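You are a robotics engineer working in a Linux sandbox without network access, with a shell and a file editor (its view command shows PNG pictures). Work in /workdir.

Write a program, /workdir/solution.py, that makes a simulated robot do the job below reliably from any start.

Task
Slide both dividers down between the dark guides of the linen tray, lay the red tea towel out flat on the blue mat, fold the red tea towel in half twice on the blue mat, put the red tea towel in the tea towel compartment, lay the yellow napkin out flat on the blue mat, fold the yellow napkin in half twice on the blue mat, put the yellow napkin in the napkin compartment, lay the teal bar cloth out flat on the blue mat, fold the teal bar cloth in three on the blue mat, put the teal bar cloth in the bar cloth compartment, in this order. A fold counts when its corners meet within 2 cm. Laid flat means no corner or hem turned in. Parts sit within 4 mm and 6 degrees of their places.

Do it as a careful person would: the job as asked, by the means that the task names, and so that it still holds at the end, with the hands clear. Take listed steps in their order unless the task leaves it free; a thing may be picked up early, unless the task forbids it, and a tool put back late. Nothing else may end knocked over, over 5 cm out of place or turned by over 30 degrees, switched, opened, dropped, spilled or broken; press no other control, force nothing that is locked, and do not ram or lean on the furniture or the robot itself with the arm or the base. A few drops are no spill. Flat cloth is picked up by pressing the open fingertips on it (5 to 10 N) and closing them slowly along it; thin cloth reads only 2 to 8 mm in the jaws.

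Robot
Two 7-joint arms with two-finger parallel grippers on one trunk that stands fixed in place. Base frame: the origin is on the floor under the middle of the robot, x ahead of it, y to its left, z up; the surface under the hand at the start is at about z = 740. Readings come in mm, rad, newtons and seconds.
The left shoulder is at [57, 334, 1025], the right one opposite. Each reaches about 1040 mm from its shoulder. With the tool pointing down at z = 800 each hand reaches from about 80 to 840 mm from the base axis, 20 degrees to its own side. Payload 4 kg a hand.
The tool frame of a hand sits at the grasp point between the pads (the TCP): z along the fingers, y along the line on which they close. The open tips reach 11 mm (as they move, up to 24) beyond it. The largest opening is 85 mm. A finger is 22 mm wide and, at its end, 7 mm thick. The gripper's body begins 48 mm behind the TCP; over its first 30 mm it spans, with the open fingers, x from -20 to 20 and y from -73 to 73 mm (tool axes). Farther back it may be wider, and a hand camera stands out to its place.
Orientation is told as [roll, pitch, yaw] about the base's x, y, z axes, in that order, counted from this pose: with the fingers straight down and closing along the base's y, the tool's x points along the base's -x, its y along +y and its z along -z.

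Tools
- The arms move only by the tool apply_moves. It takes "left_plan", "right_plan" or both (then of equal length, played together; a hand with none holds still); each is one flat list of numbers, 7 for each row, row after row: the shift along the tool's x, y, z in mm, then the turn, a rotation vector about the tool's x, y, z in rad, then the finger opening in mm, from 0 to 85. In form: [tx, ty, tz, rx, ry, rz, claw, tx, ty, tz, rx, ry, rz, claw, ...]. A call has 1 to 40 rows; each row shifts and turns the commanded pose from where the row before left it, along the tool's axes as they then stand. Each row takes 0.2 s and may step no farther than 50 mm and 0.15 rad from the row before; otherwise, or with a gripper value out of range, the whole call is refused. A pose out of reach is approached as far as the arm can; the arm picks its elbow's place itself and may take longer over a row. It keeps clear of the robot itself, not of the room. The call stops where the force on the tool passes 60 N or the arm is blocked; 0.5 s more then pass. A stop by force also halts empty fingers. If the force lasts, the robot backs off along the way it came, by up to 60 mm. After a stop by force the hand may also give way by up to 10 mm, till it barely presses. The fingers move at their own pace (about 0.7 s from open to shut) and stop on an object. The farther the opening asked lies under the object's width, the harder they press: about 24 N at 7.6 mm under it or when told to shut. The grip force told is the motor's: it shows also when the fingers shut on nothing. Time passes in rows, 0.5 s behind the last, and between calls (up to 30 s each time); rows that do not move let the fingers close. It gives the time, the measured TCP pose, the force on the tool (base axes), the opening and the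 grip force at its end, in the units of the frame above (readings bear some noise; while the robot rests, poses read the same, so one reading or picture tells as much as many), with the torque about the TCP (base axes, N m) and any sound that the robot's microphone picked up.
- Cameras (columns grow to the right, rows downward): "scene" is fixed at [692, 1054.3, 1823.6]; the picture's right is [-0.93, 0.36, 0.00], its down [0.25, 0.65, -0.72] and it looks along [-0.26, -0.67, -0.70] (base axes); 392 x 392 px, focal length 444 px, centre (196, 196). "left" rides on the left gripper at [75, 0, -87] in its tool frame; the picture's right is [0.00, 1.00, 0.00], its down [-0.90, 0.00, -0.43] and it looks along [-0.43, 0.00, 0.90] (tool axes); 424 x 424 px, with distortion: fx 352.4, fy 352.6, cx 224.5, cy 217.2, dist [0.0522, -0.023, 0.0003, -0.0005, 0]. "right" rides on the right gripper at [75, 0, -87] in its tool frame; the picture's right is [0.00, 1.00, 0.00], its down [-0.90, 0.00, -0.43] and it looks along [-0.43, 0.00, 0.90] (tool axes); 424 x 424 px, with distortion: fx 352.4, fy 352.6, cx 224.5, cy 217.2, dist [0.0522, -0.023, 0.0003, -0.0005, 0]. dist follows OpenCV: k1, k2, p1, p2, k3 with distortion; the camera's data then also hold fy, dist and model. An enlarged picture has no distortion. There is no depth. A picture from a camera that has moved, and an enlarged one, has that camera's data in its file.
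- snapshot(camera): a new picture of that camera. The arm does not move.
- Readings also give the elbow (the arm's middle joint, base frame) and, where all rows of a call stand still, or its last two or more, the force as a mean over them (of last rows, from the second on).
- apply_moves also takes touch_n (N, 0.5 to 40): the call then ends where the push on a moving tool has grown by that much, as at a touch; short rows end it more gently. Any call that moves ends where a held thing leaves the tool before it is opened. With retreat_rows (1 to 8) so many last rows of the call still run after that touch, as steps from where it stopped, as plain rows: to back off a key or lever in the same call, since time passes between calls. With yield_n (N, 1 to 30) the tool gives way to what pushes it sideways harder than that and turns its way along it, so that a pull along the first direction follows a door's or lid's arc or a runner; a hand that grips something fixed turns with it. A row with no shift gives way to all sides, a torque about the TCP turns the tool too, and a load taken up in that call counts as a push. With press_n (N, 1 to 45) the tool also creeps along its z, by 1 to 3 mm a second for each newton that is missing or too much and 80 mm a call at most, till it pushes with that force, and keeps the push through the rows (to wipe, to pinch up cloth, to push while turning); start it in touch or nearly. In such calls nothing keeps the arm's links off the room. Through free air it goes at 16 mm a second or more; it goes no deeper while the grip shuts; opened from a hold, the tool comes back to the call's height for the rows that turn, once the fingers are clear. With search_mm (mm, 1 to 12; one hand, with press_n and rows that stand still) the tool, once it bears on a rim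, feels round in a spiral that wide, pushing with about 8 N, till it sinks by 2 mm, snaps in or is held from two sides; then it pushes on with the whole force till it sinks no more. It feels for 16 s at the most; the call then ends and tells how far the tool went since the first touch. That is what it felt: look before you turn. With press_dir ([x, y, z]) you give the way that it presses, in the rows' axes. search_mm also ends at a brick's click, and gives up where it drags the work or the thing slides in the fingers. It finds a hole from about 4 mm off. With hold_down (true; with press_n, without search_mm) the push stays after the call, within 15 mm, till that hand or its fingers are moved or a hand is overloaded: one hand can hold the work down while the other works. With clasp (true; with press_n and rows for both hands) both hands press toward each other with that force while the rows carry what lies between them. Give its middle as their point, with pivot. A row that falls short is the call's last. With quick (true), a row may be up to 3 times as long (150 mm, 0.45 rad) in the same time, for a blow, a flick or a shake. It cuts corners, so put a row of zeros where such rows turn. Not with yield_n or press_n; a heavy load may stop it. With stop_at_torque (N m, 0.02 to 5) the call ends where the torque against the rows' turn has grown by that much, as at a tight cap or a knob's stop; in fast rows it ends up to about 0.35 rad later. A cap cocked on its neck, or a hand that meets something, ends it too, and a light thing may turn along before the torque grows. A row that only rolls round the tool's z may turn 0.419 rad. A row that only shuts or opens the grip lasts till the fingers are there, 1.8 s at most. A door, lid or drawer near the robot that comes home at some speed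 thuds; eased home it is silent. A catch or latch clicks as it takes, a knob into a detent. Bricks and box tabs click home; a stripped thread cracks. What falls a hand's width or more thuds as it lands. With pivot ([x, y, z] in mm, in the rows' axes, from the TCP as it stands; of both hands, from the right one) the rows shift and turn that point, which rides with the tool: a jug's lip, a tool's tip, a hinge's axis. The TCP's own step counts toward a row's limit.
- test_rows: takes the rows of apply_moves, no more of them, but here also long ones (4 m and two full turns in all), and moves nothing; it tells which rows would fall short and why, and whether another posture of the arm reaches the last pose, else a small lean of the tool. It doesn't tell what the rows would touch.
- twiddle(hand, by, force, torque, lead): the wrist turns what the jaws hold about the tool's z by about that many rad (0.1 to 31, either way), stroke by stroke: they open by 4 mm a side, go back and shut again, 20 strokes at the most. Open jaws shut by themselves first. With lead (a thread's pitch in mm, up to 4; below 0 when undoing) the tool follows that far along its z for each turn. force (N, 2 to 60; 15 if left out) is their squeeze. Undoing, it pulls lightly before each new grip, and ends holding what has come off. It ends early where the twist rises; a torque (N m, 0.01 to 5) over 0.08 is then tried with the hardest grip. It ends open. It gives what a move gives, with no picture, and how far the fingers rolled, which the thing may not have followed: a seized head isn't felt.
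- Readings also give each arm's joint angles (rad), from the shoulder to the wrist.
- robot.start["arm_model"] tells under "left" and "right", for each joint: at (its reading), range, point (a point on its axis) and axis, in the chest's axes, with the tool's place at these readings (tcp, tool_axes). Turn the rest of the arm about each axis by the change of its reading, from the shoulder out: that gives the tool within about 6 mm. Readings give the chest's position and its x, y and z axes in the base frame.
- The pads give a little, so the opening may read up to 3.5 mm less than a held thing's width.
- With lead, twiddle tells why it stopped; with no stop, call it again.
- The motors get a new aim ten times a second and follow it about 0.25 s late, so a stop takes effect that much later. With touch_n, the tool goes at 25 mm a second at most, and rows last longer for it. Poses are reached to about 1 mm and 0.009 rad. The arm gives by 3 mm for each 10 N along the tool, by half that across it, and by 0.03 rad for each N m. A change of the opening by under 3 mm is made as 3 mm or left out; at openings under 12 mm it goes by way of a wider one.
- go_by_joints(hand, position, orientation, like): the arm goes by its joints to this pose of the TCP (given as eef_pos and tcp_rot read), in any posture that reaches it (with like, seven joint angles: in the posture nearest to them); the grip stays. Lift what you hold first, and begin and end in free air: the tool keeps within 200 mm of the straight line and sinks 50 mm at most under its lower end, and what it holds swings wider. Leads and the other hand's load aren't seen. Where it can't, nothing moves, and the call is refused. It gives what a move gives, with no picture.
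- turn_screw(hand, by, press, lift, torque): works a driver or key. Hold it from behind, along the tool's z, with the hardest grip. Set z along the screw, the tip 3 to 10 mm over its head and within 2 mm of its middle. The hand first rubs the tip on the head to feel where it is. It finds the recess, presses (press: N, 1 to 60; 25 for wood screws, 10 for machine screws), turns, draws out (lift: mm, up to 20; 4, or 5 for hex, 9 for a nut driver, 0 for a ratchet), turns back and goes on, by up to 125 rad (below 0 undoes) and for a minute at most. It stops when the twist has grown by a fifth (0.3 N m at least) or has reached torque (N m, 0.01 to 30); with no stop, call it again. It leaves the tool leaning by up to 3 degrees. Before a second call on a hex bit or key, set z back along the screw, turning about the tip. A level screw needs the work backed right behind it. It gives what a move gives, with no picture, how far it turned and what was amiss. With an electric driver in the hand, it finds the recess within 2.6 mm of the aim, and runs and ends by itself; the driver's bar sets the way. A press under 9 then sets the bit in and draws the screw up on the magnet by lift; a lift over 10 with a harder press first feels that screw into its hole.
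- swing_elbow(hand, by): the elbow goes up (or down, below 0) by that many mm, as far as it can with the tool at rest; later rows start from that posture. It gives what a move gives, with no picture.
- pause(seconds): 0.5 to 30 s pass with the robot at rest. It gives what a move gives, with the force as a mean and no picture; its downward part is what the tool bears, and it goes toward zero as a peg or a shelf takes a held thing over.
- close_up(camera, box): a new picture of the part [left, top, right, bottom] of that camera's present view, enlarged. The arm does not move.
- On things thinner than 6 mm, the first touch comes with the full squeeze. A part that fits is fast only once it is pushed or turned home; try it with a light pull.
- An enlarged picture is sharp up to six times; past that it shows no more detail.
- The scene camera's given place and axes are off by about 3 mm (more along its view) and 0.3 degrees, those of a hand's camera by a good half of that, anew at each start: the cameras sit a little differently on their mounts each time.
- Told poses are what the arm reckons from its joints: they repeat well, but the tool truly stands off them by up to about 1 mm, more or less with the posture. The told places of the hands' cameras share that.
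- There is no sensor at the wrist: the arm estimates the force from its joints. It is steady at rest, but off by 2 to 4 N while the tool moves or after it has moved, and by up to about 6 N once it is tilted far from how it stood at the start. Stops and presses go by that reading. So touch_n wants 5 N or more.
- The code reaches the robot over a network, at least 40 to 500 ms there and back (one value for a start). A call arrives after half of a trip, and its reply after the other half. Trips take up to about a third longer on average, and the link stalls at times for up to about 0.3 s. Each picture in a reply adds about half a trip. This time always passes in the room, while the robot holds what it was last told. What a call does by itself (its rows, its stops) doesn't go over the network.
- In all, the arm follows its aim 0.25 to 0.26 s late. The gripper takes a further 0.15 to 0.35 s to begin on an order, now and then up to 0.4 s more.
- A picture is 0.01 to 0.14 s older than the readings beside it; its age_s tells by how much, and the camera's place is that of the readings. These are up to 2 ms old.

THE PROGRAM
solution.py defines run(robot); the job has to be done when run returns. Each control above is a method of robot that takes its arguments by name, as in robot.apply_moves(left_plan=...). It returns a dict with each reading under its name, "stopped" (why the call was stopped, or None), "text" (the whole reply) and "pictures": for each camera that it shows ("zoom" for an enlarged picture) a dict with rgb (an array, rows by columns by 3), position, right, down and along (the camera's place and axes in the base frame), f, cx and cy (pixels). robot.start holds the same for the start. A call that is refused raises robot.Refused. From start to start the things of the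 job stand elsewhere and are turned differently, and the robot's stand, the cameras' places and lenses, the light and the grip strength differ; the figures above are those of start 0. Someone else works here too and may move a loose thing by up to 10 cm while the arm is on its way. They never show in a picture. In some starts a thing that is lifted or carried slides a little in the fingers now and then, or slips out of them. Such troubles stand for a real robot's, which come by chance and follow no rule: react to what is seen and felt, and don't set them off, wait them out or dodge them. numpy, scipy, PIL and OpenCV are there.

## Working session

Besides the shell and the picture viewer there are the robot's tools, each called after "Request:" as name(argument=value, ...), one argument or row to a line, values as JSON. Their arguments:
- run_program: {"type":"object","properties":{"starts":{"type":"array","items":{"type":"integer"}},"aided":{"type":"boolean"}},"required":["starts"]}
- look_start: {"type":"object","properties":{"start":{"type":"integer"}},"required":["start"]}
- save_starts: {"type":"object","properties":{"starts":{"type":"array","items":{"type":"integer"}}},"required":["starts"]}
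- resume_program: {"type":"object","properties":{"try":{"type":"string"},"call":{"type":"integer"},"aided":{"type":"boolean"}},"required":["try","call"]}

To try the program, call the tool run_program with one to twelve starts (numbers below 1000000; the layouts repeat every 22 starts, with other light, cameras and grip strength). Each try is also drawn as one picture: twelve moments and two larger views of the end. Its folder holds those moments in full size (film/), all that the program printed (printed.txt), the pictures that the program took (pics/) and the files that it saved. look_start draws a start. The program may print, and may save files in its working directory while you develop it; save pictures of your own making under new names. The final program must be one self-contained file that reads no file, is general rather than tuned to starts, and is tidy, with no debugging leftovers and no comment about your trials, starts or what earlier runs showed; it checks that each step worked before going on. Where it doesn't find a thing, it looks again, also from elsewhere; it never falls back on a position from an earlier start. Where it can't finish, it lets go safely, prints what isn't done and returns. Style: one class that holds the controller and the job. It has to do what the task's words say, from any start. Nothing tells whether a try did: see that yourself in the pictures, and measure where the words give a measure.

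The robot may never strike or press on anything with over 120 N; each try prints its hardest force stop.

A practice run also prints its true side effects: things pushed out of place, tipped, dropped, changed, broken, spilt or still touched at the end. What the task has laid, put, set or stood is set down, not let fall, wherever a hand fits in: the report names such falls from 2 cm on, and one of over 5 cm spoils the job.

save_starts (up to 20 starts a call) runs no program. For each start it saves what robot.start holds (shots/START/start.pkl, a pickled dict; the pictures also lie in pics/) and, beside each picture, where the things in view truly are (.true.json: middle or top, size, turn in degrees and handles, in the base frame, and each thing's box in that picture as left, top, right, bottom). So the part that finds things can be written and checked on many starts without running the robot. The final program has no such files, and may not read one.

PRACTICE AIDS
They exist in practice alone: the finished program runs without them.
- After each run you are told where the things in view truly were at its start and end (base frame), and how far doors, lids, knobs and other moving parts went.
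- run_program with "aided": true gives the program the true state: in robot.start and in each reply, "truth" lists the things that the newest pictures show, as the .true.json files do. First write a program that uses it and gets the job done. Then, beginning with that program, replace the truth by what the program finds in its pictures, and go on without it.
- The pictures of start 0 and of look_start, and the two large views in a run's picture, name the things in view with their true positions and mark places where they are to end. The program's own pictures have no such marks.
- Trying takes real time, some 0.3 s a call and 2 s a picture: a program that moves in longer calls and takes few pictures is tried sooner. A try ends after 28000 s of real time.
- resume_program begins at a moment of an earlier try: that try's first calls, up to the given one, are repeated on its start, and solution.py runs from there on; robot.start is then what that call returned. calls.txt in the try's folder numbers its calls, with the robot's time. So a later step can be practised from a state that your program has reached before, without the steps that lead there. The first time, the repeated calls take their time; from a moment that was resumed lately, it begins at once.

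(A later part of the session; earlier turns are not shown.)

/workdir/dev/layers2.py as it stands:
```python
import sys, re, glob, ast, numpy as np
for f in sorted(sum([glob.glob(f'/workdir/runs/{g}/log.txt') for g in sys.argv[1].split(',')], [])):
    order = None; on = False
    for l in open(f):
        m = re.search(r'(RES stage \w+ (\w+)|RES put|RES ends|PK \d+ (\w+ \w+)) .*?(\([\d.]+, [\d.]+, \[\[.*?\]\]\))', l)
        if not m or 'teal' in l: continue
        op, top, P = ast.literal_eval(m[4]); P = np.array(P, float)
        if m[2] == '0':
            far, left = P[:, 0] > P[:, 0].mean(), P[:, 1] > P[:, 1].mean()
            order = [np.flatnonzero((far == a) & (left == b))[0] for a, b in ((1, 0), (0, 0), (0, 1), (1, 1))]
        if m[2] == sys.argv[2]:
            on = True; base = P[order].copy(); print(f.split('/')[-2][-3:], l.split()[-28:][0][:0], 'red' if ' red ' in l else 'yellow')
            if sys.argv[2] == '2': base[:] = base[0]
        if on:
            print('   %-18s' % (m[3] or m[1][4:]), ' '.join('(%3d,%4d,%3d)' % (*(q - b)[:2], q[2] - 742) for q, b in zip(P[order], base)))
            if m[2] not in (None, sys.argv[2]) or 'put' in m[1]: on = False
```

```bash
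cd /workdir; cat dev/p5_fold.py dev/p6_flow.py
```

```text
    # ------------------------------------------------------------------ folding

    @staticmethod
    def facing(quad, way):
        """A figure's corners, beginning with the two of the side that lies farthest along a way."""
        return np.roll(quad, -np.argmax((quad + np.roll(quad, -1, 0)) @ way), 0)

    def lift_in_half(self, quad, trail):
        """Lift a cloth by its middle line and trail it down doubled, with the fold toward `trail`."""
        quad = self.facing(quad, trail)
        middles = (quad[[0, 1]] + quad[[3, 2]]) / 2
        along, width = unit(middles[1] - middles[0]), np.linalg.norm(middles[1] - middles[0])
        depth = np.linalg.norm(quad[0] + quad[1] - quad[2] - quad[3]) / 4
        opening = 42
        hang = depth - opening / 2
        middle = np.array([max(self.mat[0] - 110, 385) + depth / 2, self.mat[1] + min(MAT_SIZE[1] / 2 - width / 2 - 10, 50)])
        way, _ = self.plan_lay([(spot, normal(along)) for spot in middles + [13 * along, -13 * along]], -trail, width - 27,
                               [(trail, middle + (depth / 2 - 22) * trail, 0)],
                               [(hang + 85, hang + 30, 0), (hang + 60, hang - 10, 0.1), (hang, hang - 16, 0.2), (hang / 2, hang / 2 - 5, 0.3), (0, 10, 0.4)])
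        if way and self.pinch(way[0], opening, most=4.5) and self.move(*way[2:6]) and self.hook("hung", "left") and self.move(*way[5:], step=25):
            self.hook("laid", "left")
            self.let_go(HANDS, 24)
        else:
            self.give_up_hold(HANDS)

    def ends_of(self, quad, out, spine):
        """A strip's corners: the end toward `out`, then the other, each with its corner at the spine first."""
        quad = self.facing(quad, out)
        return quad[[0, 1, 3, 2]] if (quad[0] - quad[1]) @ spine > 0 else quad[[1, 0, 2, 3]]

    def scoop(self, hand, ends, leaves):
        """Take the end of a folded cloth flat between the pads, near its open side.  True if they have all its leaves.

        The other hand lifts it by its spine, so that the lower finger can slide under every leaf."""
        def under(aside, reach, height=1.5, width=56):
            spot = ends[1] + aside * across - reach * out
            pose = pose_at(spot, self.level + height + 6, yaws_across(hand, spot, out)[0], 1.03 * out)
            return shifted(pose, width / 2 * np.r_[-np.cos(1.03) * out, np.sin(1.03)] + tip_rise(width) * axes_of(pose)[:, 2])

        helper, breadth, depth, back, lift, opening = OTHER[hand], np.linalg.norm(ends[0] - ends[1]), 28, 68, 42, 56
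        bite, rock, pinched, scooped = {2: (42, 0.07, 0.6, 1.0), 4: (54, 0.06, 2.15, 2.6)}[leaves]
        out, across = unit(ends[0] + ends[1] - ends[2] - ends[3]), unit(ends[0] - ends[1])
        spot = ends[0] + back * unit(ends[2] - ends[0]) - (bite / 2 - 7) * across
        yaw = max(yaws_across(helper, spot, normal(out)), key=lambda yaw: heading(yaw) @ out)
        hold = eased({helper: pose_at(spot, self.level + 20, yaw, -0.15 * out + rock * across)}, 20)[0][helper]
        if not self.travel({hand: under(breadth + 18, -70, 90), **eased({helper: at_height(hold, self.level + 70)})[0]}, opening):
            return False
        inward = self.variant.get('inward', 10)
        if not self.pinch({helper: hold}, bite, {helper: -across}, [*-inward * across, lift, 0, *-0.2 * out - rock * across], least=pinched):
            return False
        self.hook("raised")
        self.move({hand: under(breadth + 18, -10, 20)}, {hand: under(breadth + 18, depth)}, step=30)
        self.move({hand: under(breadth - max(bite, 52), depth)}, step=12)
        self.hook("lift")
        self.nudge([helper], [*inward * across, 5 - lift], step=14)
        self.set_fingers([helper], *[self.grip[helper]] * 4, press_n=5, hold_down=True)
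        self.hook("pinned")
        self.move({hand: under(INSET, depth)}, step=12)
        self.hook("in")
        self.play([{hand: under(INSET, depth, 2.5, opening * share)} for share in (1, 1, 0.75, 0.5, 0.25, 0, 0, 0)], 0)
        self.nudge([helper], [0, 0, 8])
        self.set_fingers([helper], 32)
        self.move(*[{helper: shifted(self.pose(helper), [*-away * out, up])} for away, up in ((20, 50), (120, 140))])
        self.hook("held", hand)
        if self.holds([hand], scooped):
            return True
        self.play([{hand: under(INSET, depth, 2.5, opening * share)} for share in (0, 0, 0.25, 0.5, 0.75, 1, 1)], opening)
        self.move({hand: under(INSET, -30, 4)}, {hand: under(INSET, -60, 80)}, step=20)
        return False

    def look_past(self, hand, colour, ends):
        """The shape of a cloth whose end a hand has just scooped up, as seen by the other hand; without it, the hand lets go."""
        other = OTHER[hand]
        self.move(self.view_poses([other], ends[2:].mean(0), 30, 280), grip=85)
        shape = self.shape_in([self.picture(other)], colour, ends.mean(0))
        self.move({other: self.rest_pose(other)})
        if shape is None:
            self.give_up_hold([hand])
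        return shape

    def fold_end_over(self, colour, quad, spine):
        """Take a strip's left end over onto its right end."""
        ends = self.ends_of(quad, LEFTWARD, spine)
        if not self.scoop("left", ends, 2):
            return
        shape = self.look_past("left", colour, ends)
        if shape is None:
            return
        ends, start = self.ends_of(quad_of(shape["outline"])[0], LEFTWARD, spine), self.pose("left")
        back = unit(ends[1] - ends[3])
        end = start[:2] - ((start[:2] - ends[3]) @ back - 31) * back - 3 * spine
        self.hook("ends", ends, end)
        half = np.linalg.norm(end - start[:2]) / 2
        keys = [(0.08, 0.3 * half + 10, 0.75), (0.3, 0.76 * half + 9, 0.3), (0.6, 0.76 * half + 9, 0), (0.85, 0.4 * half + 18, -0.3), (1, 18, -0.4)]
        way = [eased({"left": pose_at(start[:2] + share * (end - start[:2]), self.level + z, start[3], lean * back)})[0] for share, z, lean in keys]
        if self.move(*way, step=28):
            self.hook("end")
            return self.let_go(["left"], 50)
        self.give_up_hold(["left"])

    def fold_in_three(self, quad, forth):
        """Pinch a cloth a third of the way in and lay that line on the far hem, so that its three leaves zigzag."""
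        quad = self.facing(quad, forth)
        far, near = quad[:2], quad[[3, 2]]
        along = unit(far[1] - far[0])
        forth, drafts = -normal(along), []
        keys = [(1 / 3, 0, 0, 20), (0.54, 48, 0, 4), (0.66, 58, 0.1, 2), (0.8, 46, 0.3, 2), (0.89, 20, 0.4, 4)]
        for hands in itertools.permutations(HANDS):
            for yaws in itertools.product(*[yaws_across(hand, spot, forth) for hand, spot in zip(hands, near)]):
                drafts.append(([({hand: pose_at(spot, self.level + z, yaw, lean * forth)
                                  for hand, spot, yaw in zip(hands, near + share * (far - near) + [15 * along, -15 * along], yaws)}, rocking)
                                for share, z, lean, rocking in keys], 0))
        way, _ = best_way(drafts)
        if way and self.pinch(way[0], 56, dict.fromkeys(HANDS, forth), [*8 * forth, 25]) and self.move(*way[1:], step=20):
            self.hook("end")
            self.let_go(HANDS, 30)
        else:
            self.give_up_hold(HANDS)

    # ------------------------------------------------------------------ putting away

    def compartment(self, colour):
        return self.tray[:2] + np.mean(CLOTHS[colour]["compartment"]) * heading(self.tray[3])

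    def carry(self, colour, quad, spine):
        """Take a folded cloth by its open end and trail it into its compartment.  True if it was set down there.

        The hand leans as it did in taking it: so the leaves land as they lay."""
        ends = self.ends_of(quad, -LEFTWARD, spine)
        shape = self.scoop("right", ends, 4) and self.look_past("right", colour, ends)
        if not shape:
            return False
        edge, far = (ends[k + 1] + INSET * unit(ends[k] - ends[k + 1]) for k in (0, 2))
        start, out, length = self.pose("right"), unit(edge - far), np.linalg.norm(edge - far)
        hang, floor, drafts = length - 24, self.level + 6, []
        last_lean = np.interp(270 - hang, [40, 60, 80, 100, 125, 150], [0, 0.3, 0.5, 0.63, 0.88, 1])
        for turn in (0, np.pi, -np.pi):
            trail = -normal(heading(wrapped(self.tray[3], np.pi) + turn))
            first = self.compartment(colour) + (start[:2] - shape["middle"] - 6 * spine) @ normal(out) * normal(trail) - 130 * trail
            yaw = start[3] + turn + wrapped(bearing(trail) - bearing(out) - turn)
            stations = [pose_at(start[:2] - 0.2 * hang * out, self.level + 0.5 * hang, start[3], out),
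                        pose_at(start[:2] - 0.6 * hang * out, floor + hang + 60, start[3], 0.7 * out)]
            stations += [pose_at(first + along * trail, floor + z, yaw, lean * trail) for along, z, lean in
                         ((25, hang + 60, 0.7), (32, hang + 10, 1.03), (hang / 2 + 20, hang / 2 + 15, 1.03),
                          (hang - 20, 50, min(last_lean + 0.3, 1.03)), (hang, 15, last_lean))]
            drafts.append(([({"right": pose}, 0.6) for pose in stations], 0.1 * abs(turn)))
        way, _ = best_way(drafts)
        if not (way and self.move(*way[:3], step=30) and self.move(*way[3:], step=25) and self.holds(["right"])):
            self.give_up_hold(["right"])
            return False
        self.hook("end", "right")
        self.let_go(["right"], 40)
        return True

    def carry_strip(self, colour, quad):
        """Squeeze a long, narrow pad across near both its ends, and set it down in its compartment.  True if it was set down there."""
        def holding(middle, along, z):
            return {hand: pose_at(middle + SIDE[hand] * 66 * along, self.level + z, SIDE[hand] * OUTWARD + bearing(along) - np.pi / 2,
                                  SIDE[hand] * leans[hand] * along) for hand in HANDS}

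        quad = self.facing(quad, LEFTWARD)
        start = quad.mean(0), unit(quad[:2].mean(0) - quad[2:].mean(0))
        goal = self.compartment(colour), normal(heading(wrapped(self.tray[3], np.pi)))
        leans = {"left": 0.05, "right": 0.05}
        while leans["left"] < 0.8 and max(faults(holding(*goal, z)).max() for z in (10, 110)) > 0:
            leans["left"] += 0.05
        if not self.pinch(holding(*start, 0), 85, pile=22):
            self.let_go(HANDS, 85)
            return False
        if not (self.move(*[eased(holding(*place, 110))[0] for place in (start, goal)], step=30)
                and self.move(holding(*goal, 22), step=15) and self.holds(HANDS)):
            self.give_up_hold()
            return False
        self.hook("end", "right")
        self.set_fingers(HANDS, 68)
        self.nudge(HANDS, [0, 0, 90], step=20)
        return True

    def hook(self, tag, *what):
        return True

    # ------------------------------------------------------------------ the job

    # A check weighs each flaw against its limit.  The limits widen by `leeway` when a cloth has been begun anew.

    def flat_quad(self, shape, size, leeway):
        """The corners of a cloth that lies flat on the mat, else None."""
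        quad, misfit = quad_of(shape["outline"])
        sides = np.sort(np.linalg.norm(quad - np.roll(quad, 1, 0), axis=1))
        blunt = max(np.linalg.norm(shape["outline"] - corner, axis=1).min() for corner in quad)
        flaws = [abs(1 - shape["area"] / size.prod()) / 0.037, misfit / 9, blunt / 10, np.abs(np.repeat(np.sort(size), 2) - sides).max() / 13]
        self.hook("flaws", flaws)
        return quad if max(flaws) < 1 + leeway and self.on_mat(quad, 6 + 100 * leeway).all() else None

    def folded_quad(self, shape, size, leeway):
        """The corners of a folded cloth whose leaves lie square on each other, else None."""
        quad, misfit = quad_of(shape["outline"])
        flaws = [abs(0.985 - shape["area"] / size.prod()) / 0.05, misfit / 11.5, excess_of(shape["outline"], size) / 8]
        self.hook("flaws", flaws)
        return quad if max(flaws) < 1 + leeway else None

    def is_put_away(self, colour, size, leeway):
        """Whether the folded cloth lies in its compartment, with its leaves square on each other."""
        verdicts = []
        for shift, yaw in ((-50, -OUTWARD), (50, np.pi - OUTWARD)):
            self.travel(eased({"right": pose_at(self.compartment(colour) + [0, shift], self.level + 260, yaw)})[0], 85)
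            verdicts.append(self.put_in(self.picture("right"), colour, size, leeway))
        return all(verdicts)

    def put_in(self, pic, colour, size, leeway):
        middle = self.compartment(colour)
        places = grid(middle, (120, 170))
        tint, seen = sample(pic, places, self.level + 12)
        sure = colour_masks(tint, colour)[1] & seen
        if sure.sum() < 2000:
            return False
        inside = (places - self.tray[:2]) @ box_axes(self.tray)[:2, :2]
        maybe = unlike_bamboo(tint, colour, sure) & seen & (np.abs(inside) < INSIDE / 2 + 6).all(-1) & (distance_to(sure) < 26)
        patch = ndimage.binary_opening(ndimage.binary_fill_holes(ndimage.binary_closing(sure | maybe, iterations=2)), np.ones((15, 15)))
        if not patch.any():
            return False
        patch = main_part(patch, sure)
        (low, high), (along, across) = CLOTHS[colour]["compartment"], inside[patch].T
        beyond = max(low - along.min(), along.max() - high, np.abs(across).max() - INSIDE[1] / 2)
        flaws = [abs(0.975 - patch.sum() / size.prod()) / 0.085, excess_of(outline_of(patch, places), size) / 13.5, beyond / 3]
        self.hook("put", flaws)
        return max(flaws) < 1 + leeway

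    def put_away(self, colour, quad):
        """Take the folded cloth a step toward its compartment.  True once it has been set down there."""
        if self.tray_has_moved():
            self.find_tray()
        if CLOTHS[colour]["leaves"] == 3:
            return self.carry_strip(colour, quad)
        quad = self.facing(quad, LEFTWARD)
        room = quad[2:, 1].mean() - footprint(self.tray, TRAY)[:, 1].max()
        if room < 160:
            self.slide("left", quad[:2].mean(0) - 30 * LEFTWARD, quad[1] - quad[0], (178 - room) * LEFTWARD)
            return False
        return self.carry(colour, quad, AHEAD)

    def fold_and_put_away(self, colour, leeway):
        """Fold a cloth that has been laid on the mat, and put it away.  True if it ends neat in its compartment.

        After each step, its outline on the mat tells whether the step is done, or can be tried again, or has spoilt it."""
        cloth = CLOTHS[colour]
        whole = np.array(cloth["size"])
        if cloth["leaves"] == 3:
            steps = [(whole, lambda quad: self.fold_in_three(quad, AHEAD))]
            folded, slack = whole / [1, 3] + [0, cloth["thickness"]], leeway + 0.6
        else:
            steps = [(whole, lambda quad: self.lift_in_half(quad, AHEAD)), (whole / [1, 2], lambda quad: self.fold_end_over(colour, quad, AHEAD))]
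            folded, slack = whole / 2, leeway
        steps.append((folded, lambda quad: self.put_away(colour, quad)))
        stages, tries = [0], np.zeros(len(steps))
        while tries.max() < 4:
            self.unwind()
            shape = self.look_at_mat(colour)
            if shape is None or not shape["whole"]:
                return False
            quads = {stage: self.folded_quad(shape, steps[stage][0], slack + 0.3 * (tries[stage] > 0)) if stage else self.flat_quad(shape, whole, leeway) for stage in stages}
            stage = next((stage for stage in stages if quads[stage] is not None), None)
            self.hook("stage", stage, quads.get(stage))
            if stage is None:
                self.last_seen = shape
                return False
            if steps[stage][1](quads[stage]):
                return self.is_put_away(colour, folded, slack)
            tries[stage] += 1
            stages = range(stage, min(stage + 2, len(steps)))
        return False

    def do_cloth(self, colour):
        """Spread a cloth, fold it and put it away, beginning anew whenever it does not come out neat."""
        self.last_seen = None
        for attempt in range(10):
            try:
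                self.unwind()
                shape, self.last_seen = self.last_seen or self.find_cloth(colour), None
                if not self.open_in_air(shape, colour):
                    self.give_up_hold()
                if self.fold_and_put_away(colour, 0.08 * attempt):
                    return
            except self.robot.Refused:
                self.give_up_hold()
        raise Stuck(f"the {CLOTHS[colour]['name']} does not come out neat")

    def set_up(self):
        for hand in HANDS:
            self.take_posture(hand)
        self.find_mat()
        self.find_tray()

    def run(self):
        steps = [("finding the mat and the tray", self.set_up, ())]
        steps += [(f"fitting divider {number}", self.fit_divider, (slot,)) for number, slot in enumerate(SLOTS, 1)]
        steps += [(f"folding and putting away the {cloth['name']}", self.do_cloth, (colour,)) for colour, cloth in CLOTHS.items()]
        try:
            while steps:
                steps[0][1](*steps[0][2])
                steps.pop(0)
        except (Stuck, self.robot.Refused) as trouble:
            print(f"Stopped: {trouble}.  Not done: {'; '.join(name for name, _, _ in steps)}.")
            self.give_up_hold()
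        else:
            self.travel({hand: self.rest_pose(hand) for hand in HANDS}, 85)
            print("The dividers are in, and the three cloths lie folded in their compartments.")


def run(robot):
    LinenJob(robot).run()
```

```bash
cd /workdir; python3 dev/layers2.py '075_*' 2 2>&1 | head -120
```

```text
132  red
   stage red 2        (  0,   0,  1) ( -3,   3,  2) ( -6,  -8,  2) ( -9,  -1,  5)
132  red
   stage red 2        (  0,   0,  1) ( -2,   3,  2) ( -5,  -8,  2) ( -8,  -1,  5)
   scoop shut         ( -3,  -2,  1) ( -5,   2,  2) ( -8, -10,  3) (-10,  -2,  6)
   scoop raised       (  8,  -5,  1) (  6,  -2,  2) (  5, -14,  2) (  2,  -7,  5)
   scoop lift         (  3,  -6,  1) (  1,  -2,  2) ( -1, -14,  3) ( -4,  -7,  5)
   scoop pinned       ( -6,   0,  1) ( -8,   3,  2) (-10,  -8,  3) (-12,  -1,  5)
   carry in           ( -9,   2,  2) ( -7,   5,  3) (-10,  -6, 10) (-11,   0, 13)
   scoop held         ( -6,   2,  1) ( -6,   5,  3) (-10,  -7, 14) (-12,   0, 16)
   carry end          (245,-412, 10) (235,-398, 10) (217,-401, 39) (216,-396, 38)
   put                (241,-409, 15) (226,-397,  7) (222,-410,  8) (220,-405, 11)
133  yellow
   stage yellow 2     (  0,   0,  1) ( -1,  -2,  2) ( -1,  -1,  3) (  2,   5,  4)
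   scoop shut         (  4,  -5,  1) (  3,  -6,  2) (  3,  -6,  3) (  7,   2,  4)
   scoop raised       ( 22, -12,  1) ( 23, -13,  2) ( 23, -13,  3) ( 25,  -6,  4)
   scoop lift         ( 20, -14,  1) ( 21, -15,  2) ( 20, -15,  2) ( 22,  -8,  4)
   scoop pinned       ( 13, -16,  1) ( 15, -17,  1) ( 14, -17,  3) ( 17,  -7,  8)
   carry in           (  3, -10,  4) (  5, -11, 10) (  4,  -8, 19) (  6,   7, 28)
   scoop held         (  9,  -8,  3) (  6,  -8, 16) (  6,  -6, 23) ( 13,   2, 24)
   carry end          ( 95,-355, 15) ( 94,-356, 26) ( 94,-355, 38) (103,-349, 38)
   put                ( 89,-352,  8) ( 95,-365,  7) ( 99,-366,  8) (105,-358, 11)
135  yellow
   stage yellow 2     (  0,   0,  1) ( -7,   4,  1) ( -4,   1,  2) ( -7,  14,  5)
   scoop shut         (-11,   0,  1) (-17,   5,  1) (-15,   1,  2) (-14,  17,  5)
   scoop raised       ( -9,  -1,  1) (-15,   3,  2) (-11,  -1,  2) (  3,  11,  5)
   scoop lift         (-10,  -1,  1) (-16,   3,  2) (-12,  -1,  2) (  3,  10,  6)
   scoop pinned       (-16,  -4,  1) (-21,   0,  2) (-18,  -4,  2) ( -6,   6,  7)
   carry in           (-24,   2,  1) (-27,   6,  5) (-22,   1,  7) (-11,  11, 10)
   scoop held         (-25,   2,  1) (-27,   4,  6) (-20,  -1,  9) (-12,  10, 14)
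   carry end          ( 38,-318,  7) ( 29,-322, 16) ( 35,-333, 20) ( 43,-323, 27)
   put                ( 28,-314,  7) ( 26,-324,  9) ( 33,-333,  8) ( 43,-328, 11)
137  yellow
   stage yellow 2     (  0,   0,  1) ( -1,  -1,  2) ( -8,  -1,  2) ( -9,  12,  4)
   scoop shut         (  7, -10,  1) (  9, -12,  1) (  0, -11,  2) ( -3,   7,  3)
   scoop raised       ( 18, -22,  1) ( 20, -24,  3) ( 11, -26,  2) (  5,  -8,  2)
   scoop lift         ( 16, -23,  1) ( 18, -25,  1) (  9, -26,  2) (  3,  -8,  3)
   scoop pinned       (  8, -18,  3) ( 13, -20,  4) (  6, -20,  5) (  0,  -2,  3)
   carry in           (  0, -10,  5) (  8, -14, 13) (  1, -13, 15) ( -5,   4, 11)
   scoop held         ( 14, -11,  1) (  7, -14, 22) (  1, -12, 29) ( -5,   3, 20)
   carry end          ( 49,-349, 22) ( 57,-356, 36) ( 50,-352, 43) ( 46,-339, 32)
   put                ( 43,-351,  7) ( 56,-364,  7) ( 54,-362,  8) ( 47,-344,  9)
138  red
   stage red 2        (  0,   0,  1) (  0,   5,  4) (  9,  -5,  3) ( -4,   7,  3)
138  red
   stage red 2        (  0,   0,  1) (  0,   5,  4) ( 10,  -5,  3) ( -4,   8,  3)
   scoop shut         (  0,  -4,  1) (  0,   2,  3) ( 10,  -9,  3) ( -5,   5,  2)
   scoop raised       ( -1,  -5,  1) (  1,   0,  3) ( 13, -10,  2) ( -5,   4,  1)
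   scoop lift         ( -2,  -6,  1) (  1,  -1,  3) ( 12, -11,  2) ( -5,   3,  1)
   scoop pinned       ( -1,  -4,  1) (  3,   1,  3) ( 14, -10,  3) ( -2,   5,  3)
   carry in           (  0,  -2,  9) (  3,   3,  9) ( 14,  -7, 17) ( -1,   6,  7)
   scoop held         (  4,  -3, 12) (  2,   2, 12) ( 12,  -3, 24) (  0,   6, 10)
   carry end          (227,-398, 38) (226,-395, 35) (235,-393, 48) (224,-390, 32)
   put                (227,-412,  7) (226,-407,  9) (238,-411, 12) (223,-395, 10)
139  yellow
   stage yellow 2     (  0,   0,  1) ( -7,   7,  1) (-12,   6,  1) (-10,  23,  2)
   scoop shut         (  4,   2,  1) ( -4,  10,  1) (-10,   9,  1) ( -7,  34,  4)
   scoop raised       ( -4,   4,  1) ( -9,  10,  1) ( -9,   5,  1) (-15,  32,  2)
   scoop lift         ( -6,   4,  1) (-11,  10,  1) (-14,   5,  1) (-21,  32,  1)
   scoop pinned       (-15,  13,  1) (-19,  20,  1) (-18,  15,  2) (-20,  46,  3)
   carry in           (-24,  21,  2) (-26,  27,  2) (-20,  18,  8) (-21,  49,  3)
   scoop held         (-23,  19,  4) (-24,  24,  3) (-18,  16, 10) (-21,  42,  4)
   carry end          ( 99,-335,  9) ( 90,-315,  8) ( 94,-321, 19) ( 93,-295, 20)
   put                ( 92,-335,  7) ( 90,-328,  7) ( 95,-329,  9) ( 93,-301, 12)
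140  red
   stage red 2        (  0,   0,  1) ( -3,  -2,  3) ( -7,  -2,  4) ( -8,   6,  6)
140  red
   stage red 2        (  0,   0,  1) ( -3,  -2,  3) ( -7,  -2,  4) ( -8,   6,  6)
   scoop shut         ( -4,  -1,  1) ( -6,  -2,  3) (-11,  -3,  4) (-12,   6,  6)
   scoop raised       ( -3,  -5,  1) ( -5,  -6,  2) (-10,  -7,  4) (-12,   2,  5)
   scoop lift         ( -5,  -5,  1) ( -8,  -6,  3) (-13,  -7,  4) (-15,   2,  6)
   scoop pinned       ( -9,  -2,  1) (-11,  -3,  3) (-14,  -3,  4) (-16,   5,  6)
   carry in           (-11,   0,  1) (-11,  -2,  3) (-14,  -1, 11) (-16,   7, 11)
   scoop held         (-13,   0,  1) (-11,  -1,  6) (-16,   1, 17) (-17,   8, 16)
   carry end          (215,-398, 21) (219,-390, 20) (210,-383, 42) (212,-378, 39)
   put                (210,-389,  8) (210,-387,  9) (210,-398, 13) (210,-388, 17)
141  yellow
   stage yellow 2     (  0,   0,  1) ( -2,  -4,  2) (  6,  -6,  2) ( -8,   0,  4)
   scoop shut         ( -6,  -1,  1) ( -8,  -4,  2) (  0,  -6,  3) (-13,   0,  4)
   scoop raised       ( -3, -10,  1) ( -5, -13,  2) (  7, -15,  3) ( -2, -12,  4)
   scoop lift         ( -4, -12,  1) ( -6, -16,  2) (  6, -18,  3) ( -3, -14,  4)
   scoop pinned       ( -5, -13,  1) ( -8, -16,  2) (  6, -18,  2) ( -4, -13,  5)
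   carry in           (-12,  -8,  1) (-14, -11, 12) (  2, -12, 16) ( -6, -10, 17)
   scoop held         (-14,  -9,  1) (-14, -11, 17) (  4, -13, 23) ( -4, -10, 27)
   carry end          ( 39,-344, 11) ( 45,-350, 27) ( 60,-351, 36) ( 53,-347, 39)
   put                ( 36,-343,  7) ( 42,-353,  9) ( 59,-357,  8) ( 54,-353, 10)
```

```bash
cd /workdir; python3 dev/layers2.py '075_*' 1 2>&1 | head -130; cat dev/dbg.py | head -150
```

```text
132  red
   stage red 1        (  0,   0,  1) (  0,   0,  1) (  0,   0,  3) (  0,   0,  1)
   scoop shut         (  3,   3,  1) (  3,   3,  1) ( -6,   0,  3) ( -6,   0,  1)
   scoop raised       (  3,   4,  1) (  3,   5,  1) (  5,   5,  3) (  4,   5,  1)
   scoop lift         (  6,   7,  1) (  6,   8,  1) ( -5,   7,  3) ( -6,   6,  1)
   scoop pinned       (  6,   8,  1) (  6,   8,  1) ( -7,   4,  3) ( -8,   3,  1)
   fold_end_over in   (  6,   8,  1) (  6,   8,  1) (-10,   0,  8) (-12,   0,  2)
   scoop held         (  6,   8,  1) (  6,   8,  1) (-10,   0, 12) (-13,  -1,  8)
   ends               (  6,   8,  1) (  6,   8,  1) (-10,  -1, 12) (-13,  -1,  6)
   fold_end_over end  (  6,   7,  1) (  6,   7,  1) (  5,-405, 40) (  3,-397, 36)
   stage red 2        (  6,   7,  1) (  5,   6,  2) (  5,-420,  2) (  0,-409,  5)
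133  yellow
   stage yellow 1     (  0,   0,  1) (  0,   0,  1) (  0,   0,  2) (  0,   0,  1)
   scoop shut         (  5,   4,  1) (  5,   5,  1) (  1,   5,  2) (  3,   6,  1)
   scoop raised       (  8,   8,  1) (  8,   9,  1) ( 12,   9,  2) ( 13,  10,  1)
   scoop lift         ( 12,   9,  1) ( 13,  10,  1) (  0,   9,  2) (  2,  10,  1)
   scoop pinned       ( 10,   8,  1) ( 10,   9,  2) (  6,   8,  2) (  9,   9,  1)
   fold_end_over in   ( 10,   8,  1) ( 11,   9,  2) (  1,   1, 11) (  1,  -1,  9)
   scoop held         ( 11,   7,  1) ( 11,   8,  1) (  3,   1, 16) (  7,   2, 14)
   ends               ( 11,   7,  1) ( 11,   8,  1) (  3,   1, 16) (  7,   2, 15)
   fold_end_over end  ( 11,   7,  1) ( 11,   8,  2) ( 14,-250, 43) ( 17,-241, 46)
   stage yellow 2     ( 11,   7,  1) ( 11,   7,  2) ( 13,-268,  3) ( 14,-259,  4)
133  red
   stage red 1        (  0,   0,  1) (  0,   0,  1) (  0,   0,  5) (  0,   0,  1)
   scoop shut         (  1,   2,  1) (  1,   3,  1) ( -3,  -1,  5) ( -3,   0,  1)
   scoop raised       (  2,   4,  1) (  2,   5,  1) (  5,   4,  5) (  4,   4,  1)
   scoop lift         (  2,   4,  1) (  2,   5,  1) (  4,   4,  5) (  3,   4,  1)
   scoop pinned       (  2,   4,  1) (  2,   5,  1) ( -8,   0,  6) ( -8,   0,  1)
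   fold_end_over in   (  2,   4,  1) (  2,   5,  1) (-14,  -5,  9) (-12,  -4,  1)
   scoop held         (  2,   4,  1) (  2,   5,  1) (-14,  -5, 14) (-12,  -5,  1)
   ends               (  2,   4,  1) (  2,   5,  1) (-14,  -5, 14) (-12,  -5,  1)
   fold_end_over end  (  1,   4,  1) (  2,   2,  1) ( -1,-403, 34) ( -3,-384, 33)
   stage red none     (  1,   4,  1) (  1,   3,  1) ( -2,-412,  2) ( -5,-397, 18)
135  yellow
   stage yellow 1     (  0,   0,  1) (  0,   0,  8) (  0,   0,  2) (  0,   0,  1)
   scoop shut         (  2,   0,  1) (  2,  -1,  8) ( -9,  -3,  2) ( -9,  -2,  1)
   scoop raised       (  4,  -1,  1) (  3,  -2,  8) (-13,  -3,  2) (-13,  -3,  1)
   scoop lift         (  4,  -1,  1) (  3,  -2,  8) (-13,  -3,  2) (-13,  -3,  1)
   scoop pinned       (  5,  -2,  1) (  4,  -3,  8) (-22,  -6,  2) (-21,  -5,  1)
   fold_end_over in   (  5,  -3,  1) (  4,  -4,  8) (-25, -11,  2) (-25, -10,  1)
   scoop held         (  5,  -3,  1) (  4,  -5,  8) (-23,  -9,  4) (-26, -10,  1)
   ends               (  5,  -3,  1) (  4,  -5,  8) (-23,  -9,  4) (-26, -10,  1)
   fold_end_over end  (  4,  -3,  1) (  4,  -4,  9) (  7,-278, 21) ( -1,-257, 19)
   stage yellow 2     (  4,  -3,  1) (  3,  -5,  1) (  8,-283,  2) (  0,-262,  5)
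137  yellow
   stage yellow 1     (  0,   0,  1) (  0,   0,  4) (  0,   0,  4) (  0,   0,  1)
   scoop shut         (  3,  -1,  1) (  2,   0,  5) ( -6,  -2,  5) (-10,  -2,  1)
   scoop raised       (  7,   1,  1) (  6,   1,  4) ( -7,   0,  4) (-11,  -1,  1)
   scoop lift         (  9,   2,  1) (  8,   2,  5) (-13,   0,  4) (-17,   0,  1)
   scoop pinned       ( 15,   9,  1) ( 14,  11,  5) (  0,  -1,  5) ( -7,   2,  1)
   fold_end_over in   ( 15,   9,  1) ( 14,  11,  5) ( -2,  -3, 10) ( -9,   1,  1)
   scoop held         ( 15,   9,  1) ( 15,  10,  5) ( -1,  -5,  9) ( -5,   4,  2)
   ends               ( 15,   9,  1) ( 15,  10,  5) ( -1,  -5,  9) ( -5,   4,  2)
   fold_end_over end  ( 15,   9,  1) ( 15,  10,  4) ( 16,-262, 28) (  6,-241, 38)
   stage yellow none  ( 15,   9,  1) ( 15,  10,  2) ( 17,-271,  2) (  6,-253,  6)
137  yellow
   stage yellow 1     (  0,   0,  1) (  0,   0,  2) (  0,   0,  1) (  0,   0,  1)
   scoop shut         (  5,   2,  1) (  5,   3,  2) ( -2,   3,  1) ( -3,   3,  1)
   scoop raised       ( 10,   3,  1) (  9,   4,  2) ( -2,   3,  1) ( -2,   4,  1)
   scoop lift         ( 10,   3,  1) (  9,   4,  2) ( -4,   3,  1) ( -4,   4,  1)
   scoop pinned       (  8,   2,  1) (  8,   3,  2) ( -5,  -5,  2) ( -5,  -2,  1)
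   fold_end_over in   (  8,   2,  1) (  8,   3,  2) ( -6,  -7,  8) ( -8,  -6,  4)
   scoop held         (  8,   2,  1) (  8,   3,  2) ( -6,  -4,  8) ( -8,  -3,  5)
   ends               (  8,   2,  1) (  8,   3,  2) ( -6,  -4,  8) ( -8,  -3,  5)
   fold_end_over end  (  8,   1,  1) (  7,   2,  2) (  3,-265, 33) (  0,-244, 31)
   stage yellow 2     (  8,   1,  1) (  7,   2,  2) (  2,-276,  2) ( -3,-254,  4)
138  red
   stage red 1        (  0,   0,  1) (  0,   0,  4) (  0,   0,  5) (  0,   0,  3)
   scoop shut         (  3,   7,  1) (  3,   8,  4) (  6,   7,  5) (  6,   6,  2)
   scoop raised       (  4,  11,  1) (  3,  12,  4) (  5,  10,  4) (  6,  10,  2)
   scoop lift         (  4,  11,  1) (  4,  12,  4) ( -1,   4,  4) (  1,   6,  2)
   scoop pinned       (  4,  13,  1) (  4,  14,  4) (  5,  -2,  5) (  0,   6,  5)
   fold_end_over in   (  4,  13,  1) (  4,  14,  4) ( -1,  -8,  9) ( -7,   4,  5)
   scoop held         (  4,  13,  1) (  4,  14,  4) ( -1,  -4, 11) ( -7,   5,  6)
   ends               (  4,  13,  1) (  4,  14,  4) ( -1,  -4, 11) ( -7,   5,  6)
   fold_end_over end  (  5,  12,  1) (  5,  12,  3) ( 11,-386, 36) (  3,-382, 37)
   stage red 2        (  5,  12,  1) (  4,  12,  4) ( 16,-410,  3) (  1,-394,  3)
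139  yellow
   stage yellow 1     (  0,   0,  1) (  0,   0,  1) (  0,   0,  1) (  0,   0,  1)
   scoop shut         (  4,   4,  1) (  3,   7,  1) (  3,   7,  1) ( -2,   7,  1)
   scoop raised       (  5,  -2,  1) (  4,   1,  1) (-24,  -1,  1) (-24,  -1,  1)
   scoop lift         (  5,  -2,  1) (  4,   1,  1) (-24,  -1,  1) (-24,  -1,  1)
   scoop pinned       (  5,  -4,  1) (  4,  -1,  1) (-24,  -7,  1) (-23,  -6,  1)
   fold_end_over in   (  5,  -5,  1) (  4,  -2,  1) (-29, -11,  1) (-26, -11,  1)
   scoop held         (  6,  -5,  1) (  4,  -2,  1) (-29,  -9,  3) (-28, -10,  1)
   ends               (  6,  -5,  1) (  4,  -2,  1) (-29,  -9,  3) (-28, -10,  1)
   fold_end_over end  (  4,  -5,  1) (  4,  -2,  1) ( -2,-274, 21) ( -7,-247, 18)
   stage yellow 2     (  4,  -5,  1) (  3,  -2,  1) ( -3,-278,  1) ( -8,-250,  2)
140  red
   stage red 1        (  0,   0,  1) (  0,   0,  2) (  0,   0,  2) (  0,   0,  1)
   scoop shut         (  6,  10,  1) (  5,   9,  2) (  8,   8,  3) (  7,   9,  1)
   scoop raised       (  7,   8,  1) (  6,   8,  2) (-21,   1,  3) (-21,   2,  1)
   scoop lift         (  7,   8,  1) (  6,   8,  2) (-21,   1,  3) (-21,   2,  1)
   scoop pinned       (  7,   8,  1) (  7,   7,  2) (-23,   0,  3) (-23,   1,  1)
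   fold_end_over in   (  7,   8,  1) (  7,   7,  2) (-27,  -5,  6) (-28,  -4,  1)
   scoop held         (  7,   8,  1) (  7,   7,  2) (-27,  -4,  7) (-27,  -3,  2)
   ends               (  7,   8,  1) (  7,   7,  2) (-27,  -4,  7) (-27,  -3,  2)
   fold_end_over end  (  7,   5,  1) (  7,   4,  2) (  1,-402, 32) (  0,-386, 32)
   stage red 2        (  7,   5,  1) (  6,   4,  3) (  2,-414,  4) ( -1,-401,  6)
141  yellow
   stage yellow 1     (  0,   0,  1) (  0,   0,  8) (  0,   0,  2) (  0,   0,  1)
   scoop shut         (  2,  -2,  1) (  2,  -1,  8) (-11,  -2,  3) (-15,  -2,  1)
   scoop raised       (  5,   0,  1) (  4,   3,  8) ( -4,   2,  3) (-17,  -1,  1)
   scoop lift         (  7,   1,  1) (  7,   4,  8) (-10,   3,  3) (-23,   0,  1)
   scoop pinned       (  7,   1,  1) (  7,   4,  8) ( -9,  -2,  3) (-27,  -2,  1)
   fold_end_over in   (  7,   1,  1) (  7,   4,  8) (-10,  -5,  3) (-27,  -5,  1)
   scoop held         (  7,   1,  1) (  7,   4,  8) (-10,  -4,  8) (-26,  -4,  1)
   ends               (  7,   1,  1) (  7,   4,  8) (-10,  -4,  8) (-26,  -4,  1)
   fold_end_over end  (  6,   0,  1) (  6,   5,  8) ( 15,-263, 27) ( -5,-254, 31)
   stage yellow 2     (  6,   1,  1) (  6,   4,  2) ( 15,-274,  2) ( -2,-271,  4)
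141  red
   stage red 1        (  0,   0,  1) (  0,   0,  2) (  0,   0,  2) (  0,   0,  1)
   scoop shut         (  0,   0,  1) (  5,   0, 11) ( -4,   0,  2) ( -4,   1,  1)
   scoop raised       (  2,   0,  1) (  7,  -2, 12) (-13,  -2,  2) (-21,  -4,  1)
   scoop lift         ( -6,   0,  1) ( 19,   5,  2) (-15,   6,  3) (-22,   4,  1)
   scoop pinned       ( -7,   0,  1) ( 18,   6,  2) ( -2,   8,  3) ( -8,   6,  1)
   fold_end_over in   ( -7,   0,  1) ( 18,   6,  2) (-10,   1, 10) (-17,   0,  6)
   scoop held         ( -7,   0,  1) ( 18,   6,  2) ( -1, -34, 40) ( -3,   6,  3)
   ends               ( -7,   0,  1) ( 18,   6,  2) ( -1, -34, 40) ( -3,   6,  3)
   fold_end_over end  ( -9,  -1,  1) ( 16,   4,  2) ( 13,-399, 13) ( -1,-386, 16)
   stage red none     (-10,  -2,  1) ( 15,   4,  2) (  9,-402,  6) ( -1,-391,  6)
"""Logging wrapper around the job class (development only)."""
import os, time, pickle, traceback, functools
import numpy as np
import job
from job import *
np.set_printoptions(precision=2, suppress=True, linewidth=200)
def short(v):
        if 'outline' in v: return f"<shape area {v['area']} whole {v['whole']} mid {np.round(v['middle'])}>"
        if 'rgb' in v: return '<pic>'
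        return '{' + ', '.join(f'{k}: {short(x)}' for k, x in v.items()) + '}'
    if isinstance(v, (list, tuple)): return '[' + ', '.join(short(x) for x in v[:8]) + ']'
    if isinstance(v, (float, np.floating)): return f'{v:.2f}'
    return str(v)
class Spy:
    def __init__(s, robot, owner): s._r = robot; s._o = owner; s.start = robot.start; s.Refused = robot.Refused; s.calls = 0
    def __getattr__(s, name):
        f = getattr(s._r, name)
        def call(**kw):
            s.calls += 1
            if 'open_in_air' in s._o.stack and 'lay_out' not in s._o.stack and time.time() - s._o.t0 > s._o.limit: raise TimeUp
            try: r = f(**kw)
            except s.Refused as e:
                s._o.log('REFUSED', name, e); raise
            if r.get('pictures') and r.get('truth'): s._o.truth = r['truth']
            if name not in ('snapshot', 'close_up'):
                notes = [l[:170] for l in r['text'].split('\n') if not l.startswith(('left_', 'right_', 'time_s', 'chest', 'every row')) and 'joints allow' not in l]
                n = max([len(kw.get(h + '_plan', [])) // 7 for h in HANDS])
                hs = [h for h in HANDS if h + '_plan' in kw or kw.get('hand') == h]
                st = [f"{h[0]}{np.round(r[h + '_eef_pos']).astype(int)} w{r[h + '_gripper_width']} F{np.round(r[h + '_force'], 1)} j{np.round(r[h + '_joint angles'], 1)}" for h in hs if h + '_eef_pos' in r]
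                if 'press_n' in kw or 'touch_n' in kw: st += [f"M{np.round(r[h + '_moment'], 2)} R{np.round(np.array(r[h + '_tcp_rot'][:2]) * 1000)} G{r[h + '_grasp_force']}" for h in hs]
                if 'time_s' in r: s._o.now = r['time_s']
                s._o.log('    .', name[:5], n, {k: v for k, v in kw.items() if k in ('touch_n', 'press_n', 'quick', 'yield_n', 'search_mm')} or '', *st, *notes)
            return r
        return call
TRACE = "choose_corner take_tip do_cloth is_put_away hang_up take_corner hand_over trace_hem lay_out open_in_air find_cloth scoop lift_in_half fold_end_over fold_in_three carry_strip slide carry find_mat fetch drag_out lay_by_two stretch pinch look_at_mat spread fold fold_over give_up_hold put_away fit_divider tray_at dividers_in take_divider stand_divider turn_on_edge slide_in is_seated tray_has_moved".split()
class Debug(LinenJob):
    def __init__(s, robot):
        s.limit = 1e9; s.t0 = time.time(); s.now = 0; s.truth = robot.start.get('truth'); s.nshot = 0; s.depth = 0; s.stack = []
        super().__init__(Spy(robot, s))
        for name in dir(LinenJob):
            if name in TRACE: setattr(s, name, s.traced(name, getattr(s, name)))
    def traced(s, name, f):
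        def g(*a, **k):
            s.log('>', name, *[short(x[0] if isinstance(x, list) and x and isinstance(x[0], dict) else x) for x in a]); s.stack.append(name)
            try: r = f(*a, **k)
            finally: s.stack.pop()
            if name == 'look_at_mat' and r:
                s.log('  T', s.true(a[0], True))
                with open(f'look{s.nshot:03d}.pkl', 'wb') as fh: pickle.dump(dict(colour=a[0], shape={k: v for k, v in r.items() if k != 'pic'}, truth=s.true(a[0]), level=s.level, mat=s.mat, shots=(s.nshot - 1, s.nshot)), fh)
            if name == 'look_at_mat' and r:
                q, m = quad_of(r['outline']); s.log('  Q', np.round(q).astype(int).tolist(), 'sides', np.round(np.linalg.norm(q - np.roll(q, 1, 0), axis=1)), 'misfit %.1f' % m, 'blunt', np.array([np.linalg.norm(r['outline'] - c, axis=1).min() for c in q]).round(1))
            elif r is not None: s.log('<', name, short(r))
            return r
        return g
    def true(s, name, brief=False):
        r = [t for t in s.truth or [] if name in t['name']]
        if not r: return None
        return (r[0].get('lies_open'), r[0].get('top_z'), np.array(r[0]['own_corners']).astype(int).tolist()) if brief else r[0]
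    def log(s, *a):
        with open('log.txt', 'a') as f: print(f"[{getattr(getattr(s, 'robot', None), 'calls', 0):3d} {s.now:5.0f} {time.time() - s.t0:4.0f}]", *a, file=f)
    def develop(s, pic, camera):
        out = super().develop(pic, camera); s.nshot += 1
        with open(f"shot{s.nshot:03d}_{s.stack[-1] if s.stack else ''}.pkl", 'wb') as f:
            pickle.dump(dict(pic={k: v for k, v in out.items() if k != 'tint'}, truth=s.truth, level=s.level, mat=s.mat, pose={h: s.pose(h) for h in HANDS}), f)
        return out
def start_number(): return int(os.getcwd().split('start')[-1].split('_')[0])
def guarded(c, f):
    try: f()
    except Exception as e:
        c.log('EXC', traceback.format_exc()); print('EXC', repr(e))

def save_state(c):
    with open('state.pkl', 'wb') as f: pickle.dump({k: getattr(c, k) for k in ('mat', 'mat_turn', 'level', 'mount', 'tray', 'obstacles')}, f)
def load_state(c, run):
    c.__dict__.update({k: v for k, v in pickle.load(open(f'/workdir/runs/{run}/state.pkl', 'rb')).items() if k != 'tray_in_scene'}); c.tray_as_shown = c.tray

def peek(c, tag, cams):
    import cv2
    ims = []
    for cam in cams:
        r = c.robot.snapshot(camera=cam); ims.append(cv2.resize(r['pictures'][cam]['rgb'], (424, 424)))
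    c.npeek = getattr(c, 'npeek', 0) + 1
    if len(cams) == 1 and cams[0] in HANDS:
        p = r['pictures'][cams[0]]; u = np.array([p['right'][2], p['down'][2]])
        if np.linalg.norm(u) > .45: ims = [np.ascontiguousarray(np.rot90(ims[0], int(np.round(np.arctan2(u[0], -u[1]) / (np.pi / 2)))))]
    im = np.clip(np.vstack(ims) * 1.3, 0, 255).astype(np.uint8); cv2.putText(im, tag, (5, 20), 0, .7, (255, 255, 255), 2)
    cv2.imwrite(f'peek{c.npeek:02d}.png', im[..., ::-1])

def zoom(c, hand, P, tag, half=55, yaw=None, lean=0.5, height=60):
    """Close look at point P from a slant."""
    import cv2
    yaw = SIDE[hand] * OUTWARD if yaw is None else yaw
    cam = -heading(yaw)
    pose = pose_at(np.asarray(P[:2]) + cam * 75, c.level + height, yaw, lean * cam)
    c.travel(eased({hand: pose})[0], 85)
    r = c.robot.snapshot(camera=hand); pic = r['pictures'][hand]
    u = project(pic, np.array([P[0], P[1], c.level + 5.]))
    s = half * pic['f'] / np.linalg.norm(pic['position'] - [P[0], P[1], c.level])
    M = np.array([[2 * s / 424, 0, u[0] - s], [0, 2 * s / 424, u[1] - s]])
    im = cv2.warpAffine(pic['rgb'], M, (424, 424), flags=cv2.WARP_INVERSE_MAP | cv2.INTER_CUBIC)
    c.npeek = getattr(c, 'npeek', 0) + 1
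    im = np.clip(im * 1.3, 0, 255).astype(np.uint8); cv2.putText(im, tag, (5, 25), 0, .9, (255, 255, 255), 2)
    cv2.imwrite(f'peek{c.npeek:02d}.png', im[..., ::-1])
def corners(c, colour, cam='scene'):
    c.robot.snapshot(camera=cam); return np.array(c.true(colour)['own_corners'])
def shear(q):
    a = q[1] - q[0] + q[2] - q[3]; b = q[3] - q[0] + q[2] - q[1]; return np.degrees(np.arcsin(unit(a[:2]) @ unit(b[:2])))
def report(c, colour, tag):
    s = c.look_at_mat(colour); T = c.true(colour); P = np.array(T['own_corners']); q = quad_of(s['outline'])[0]
    d = np.linalg.norm(P[:, None, :2] - P[None, :, :2], axis=2)
    c.log('RES', tag, P.astype(int).tolist(), 'top', T['top_z'], 'open', T['lies_open'], 'shear %.1f' % shear(q) if T['lies_open'] > .7 else np.sort(d + 999 * np.eye(4), 1)[:, 0].round() if T['lies_open'] > .4 else d.max().round())
    return q
def pk(c, colour, tag, cams=HANDS): peek(c, tag, cams); c.log('PK', tag, c.true(colour, True), c.width('left'), c.width('right'))
X, Y = np.array([1., 0]), np.array([0, 1.])
def truth_setup(c, robot):
    def rect(t): return cv2.boxPoints((tuple(t['centre'][:2]), tuple(t['size'][:2]), t['yaw']))
    T = {t['name']: t for t in robot.start['truth']}
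    c.obstacles = [rect(T[k]) for k in ('divider rest',) if k in T] + [rect(t) for t in robot.start['truth'] if t['name'] == 'bamboo divider']
    for h in HANDS: c.take_posture(h)
    c.find_mat(); c.tray = c.tray_as_shown = np.r_[c.mat + [85, -420], 764, 0, 0, 0]; save_state(c)
def final(c, colour):
    c.travel(c.view_poses(['right'], c.compartment(colour), 30, 200), 85); pk(c, colour, 'view', ['right'])
    P = np.array(c.true(colour)['own_corners']); c.log('RES put', P.astype(int).tolist(), np.linalg.norm(P[:, None, :2] - P[None, :, :2], axis=2).max().round(), np.linalg.norm(P[:, None] - P[None], axis=2).max().round())
def hooks(c, colour, tags):
    def hook(tag):
        step = c.stack[0] if c.stack else ''
        if (step, tag) in tags or tag in tags: pk(c, colour, step[:5] + ' ' + tag, ['right' if step == 'carry' else 'left'])
        return True
    c.hook = hook

def local(c, hand):
    P = np.array(c.true(c.colour)['own_corners']); p = c.pose(hand); L = (P - p[:3]) @ axes_of(p); k = np.linalg.norm(L, axis=1).argmin()
    return f"{hand[0]} w{c.width(hand)} c{k} {np.round(L[k]).astype(int).tolist()}"
def air_hooks(c, colour, peeks=('at tip', 'enter', 'down')):
    c.colour = colour
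    def hook(tag, *a):
        if tag == 'view':
            with open(f'view{c.nshot:03d}.pkl', 'wb') as f: pickle.dump(a, f)
        elif tag == 'tip':
            P = np.array(c.true(colour)['own_corners']); k = np.linalg.norm(P - a[0], axis=1).argmin()
            c.log('RES tip', a[0].round(), 'c%d' % k, 'err', (a[0] - P[k]).round(), 'miss %.1f mf %.2f cost %.2f risk %.2f turn %.2f' % a[1:], 'z', np.sort(P[:, 2]).round())
        elif tag == 'choice': c.log('RES', tag, *[short(x) for x in a])
        elif tag == 'taut': peek(c, tag, HANDS); c.log('RES taut', short(a[0]), *[local(c, h) for h in HANDS])
        elif tag in ('at tip', 'slid', 'enter', 'over', 'down'):
            cam = a[0] if a else 'scene'
            if tag in peeks: peek(c, tag, [cam])
            elif tag == 'slid':
                c.log('RES slid', c.width(cam), round(c.pose(cam)[1] - c.pose(OTHER[cam])[1])); return True
            else: return True
```

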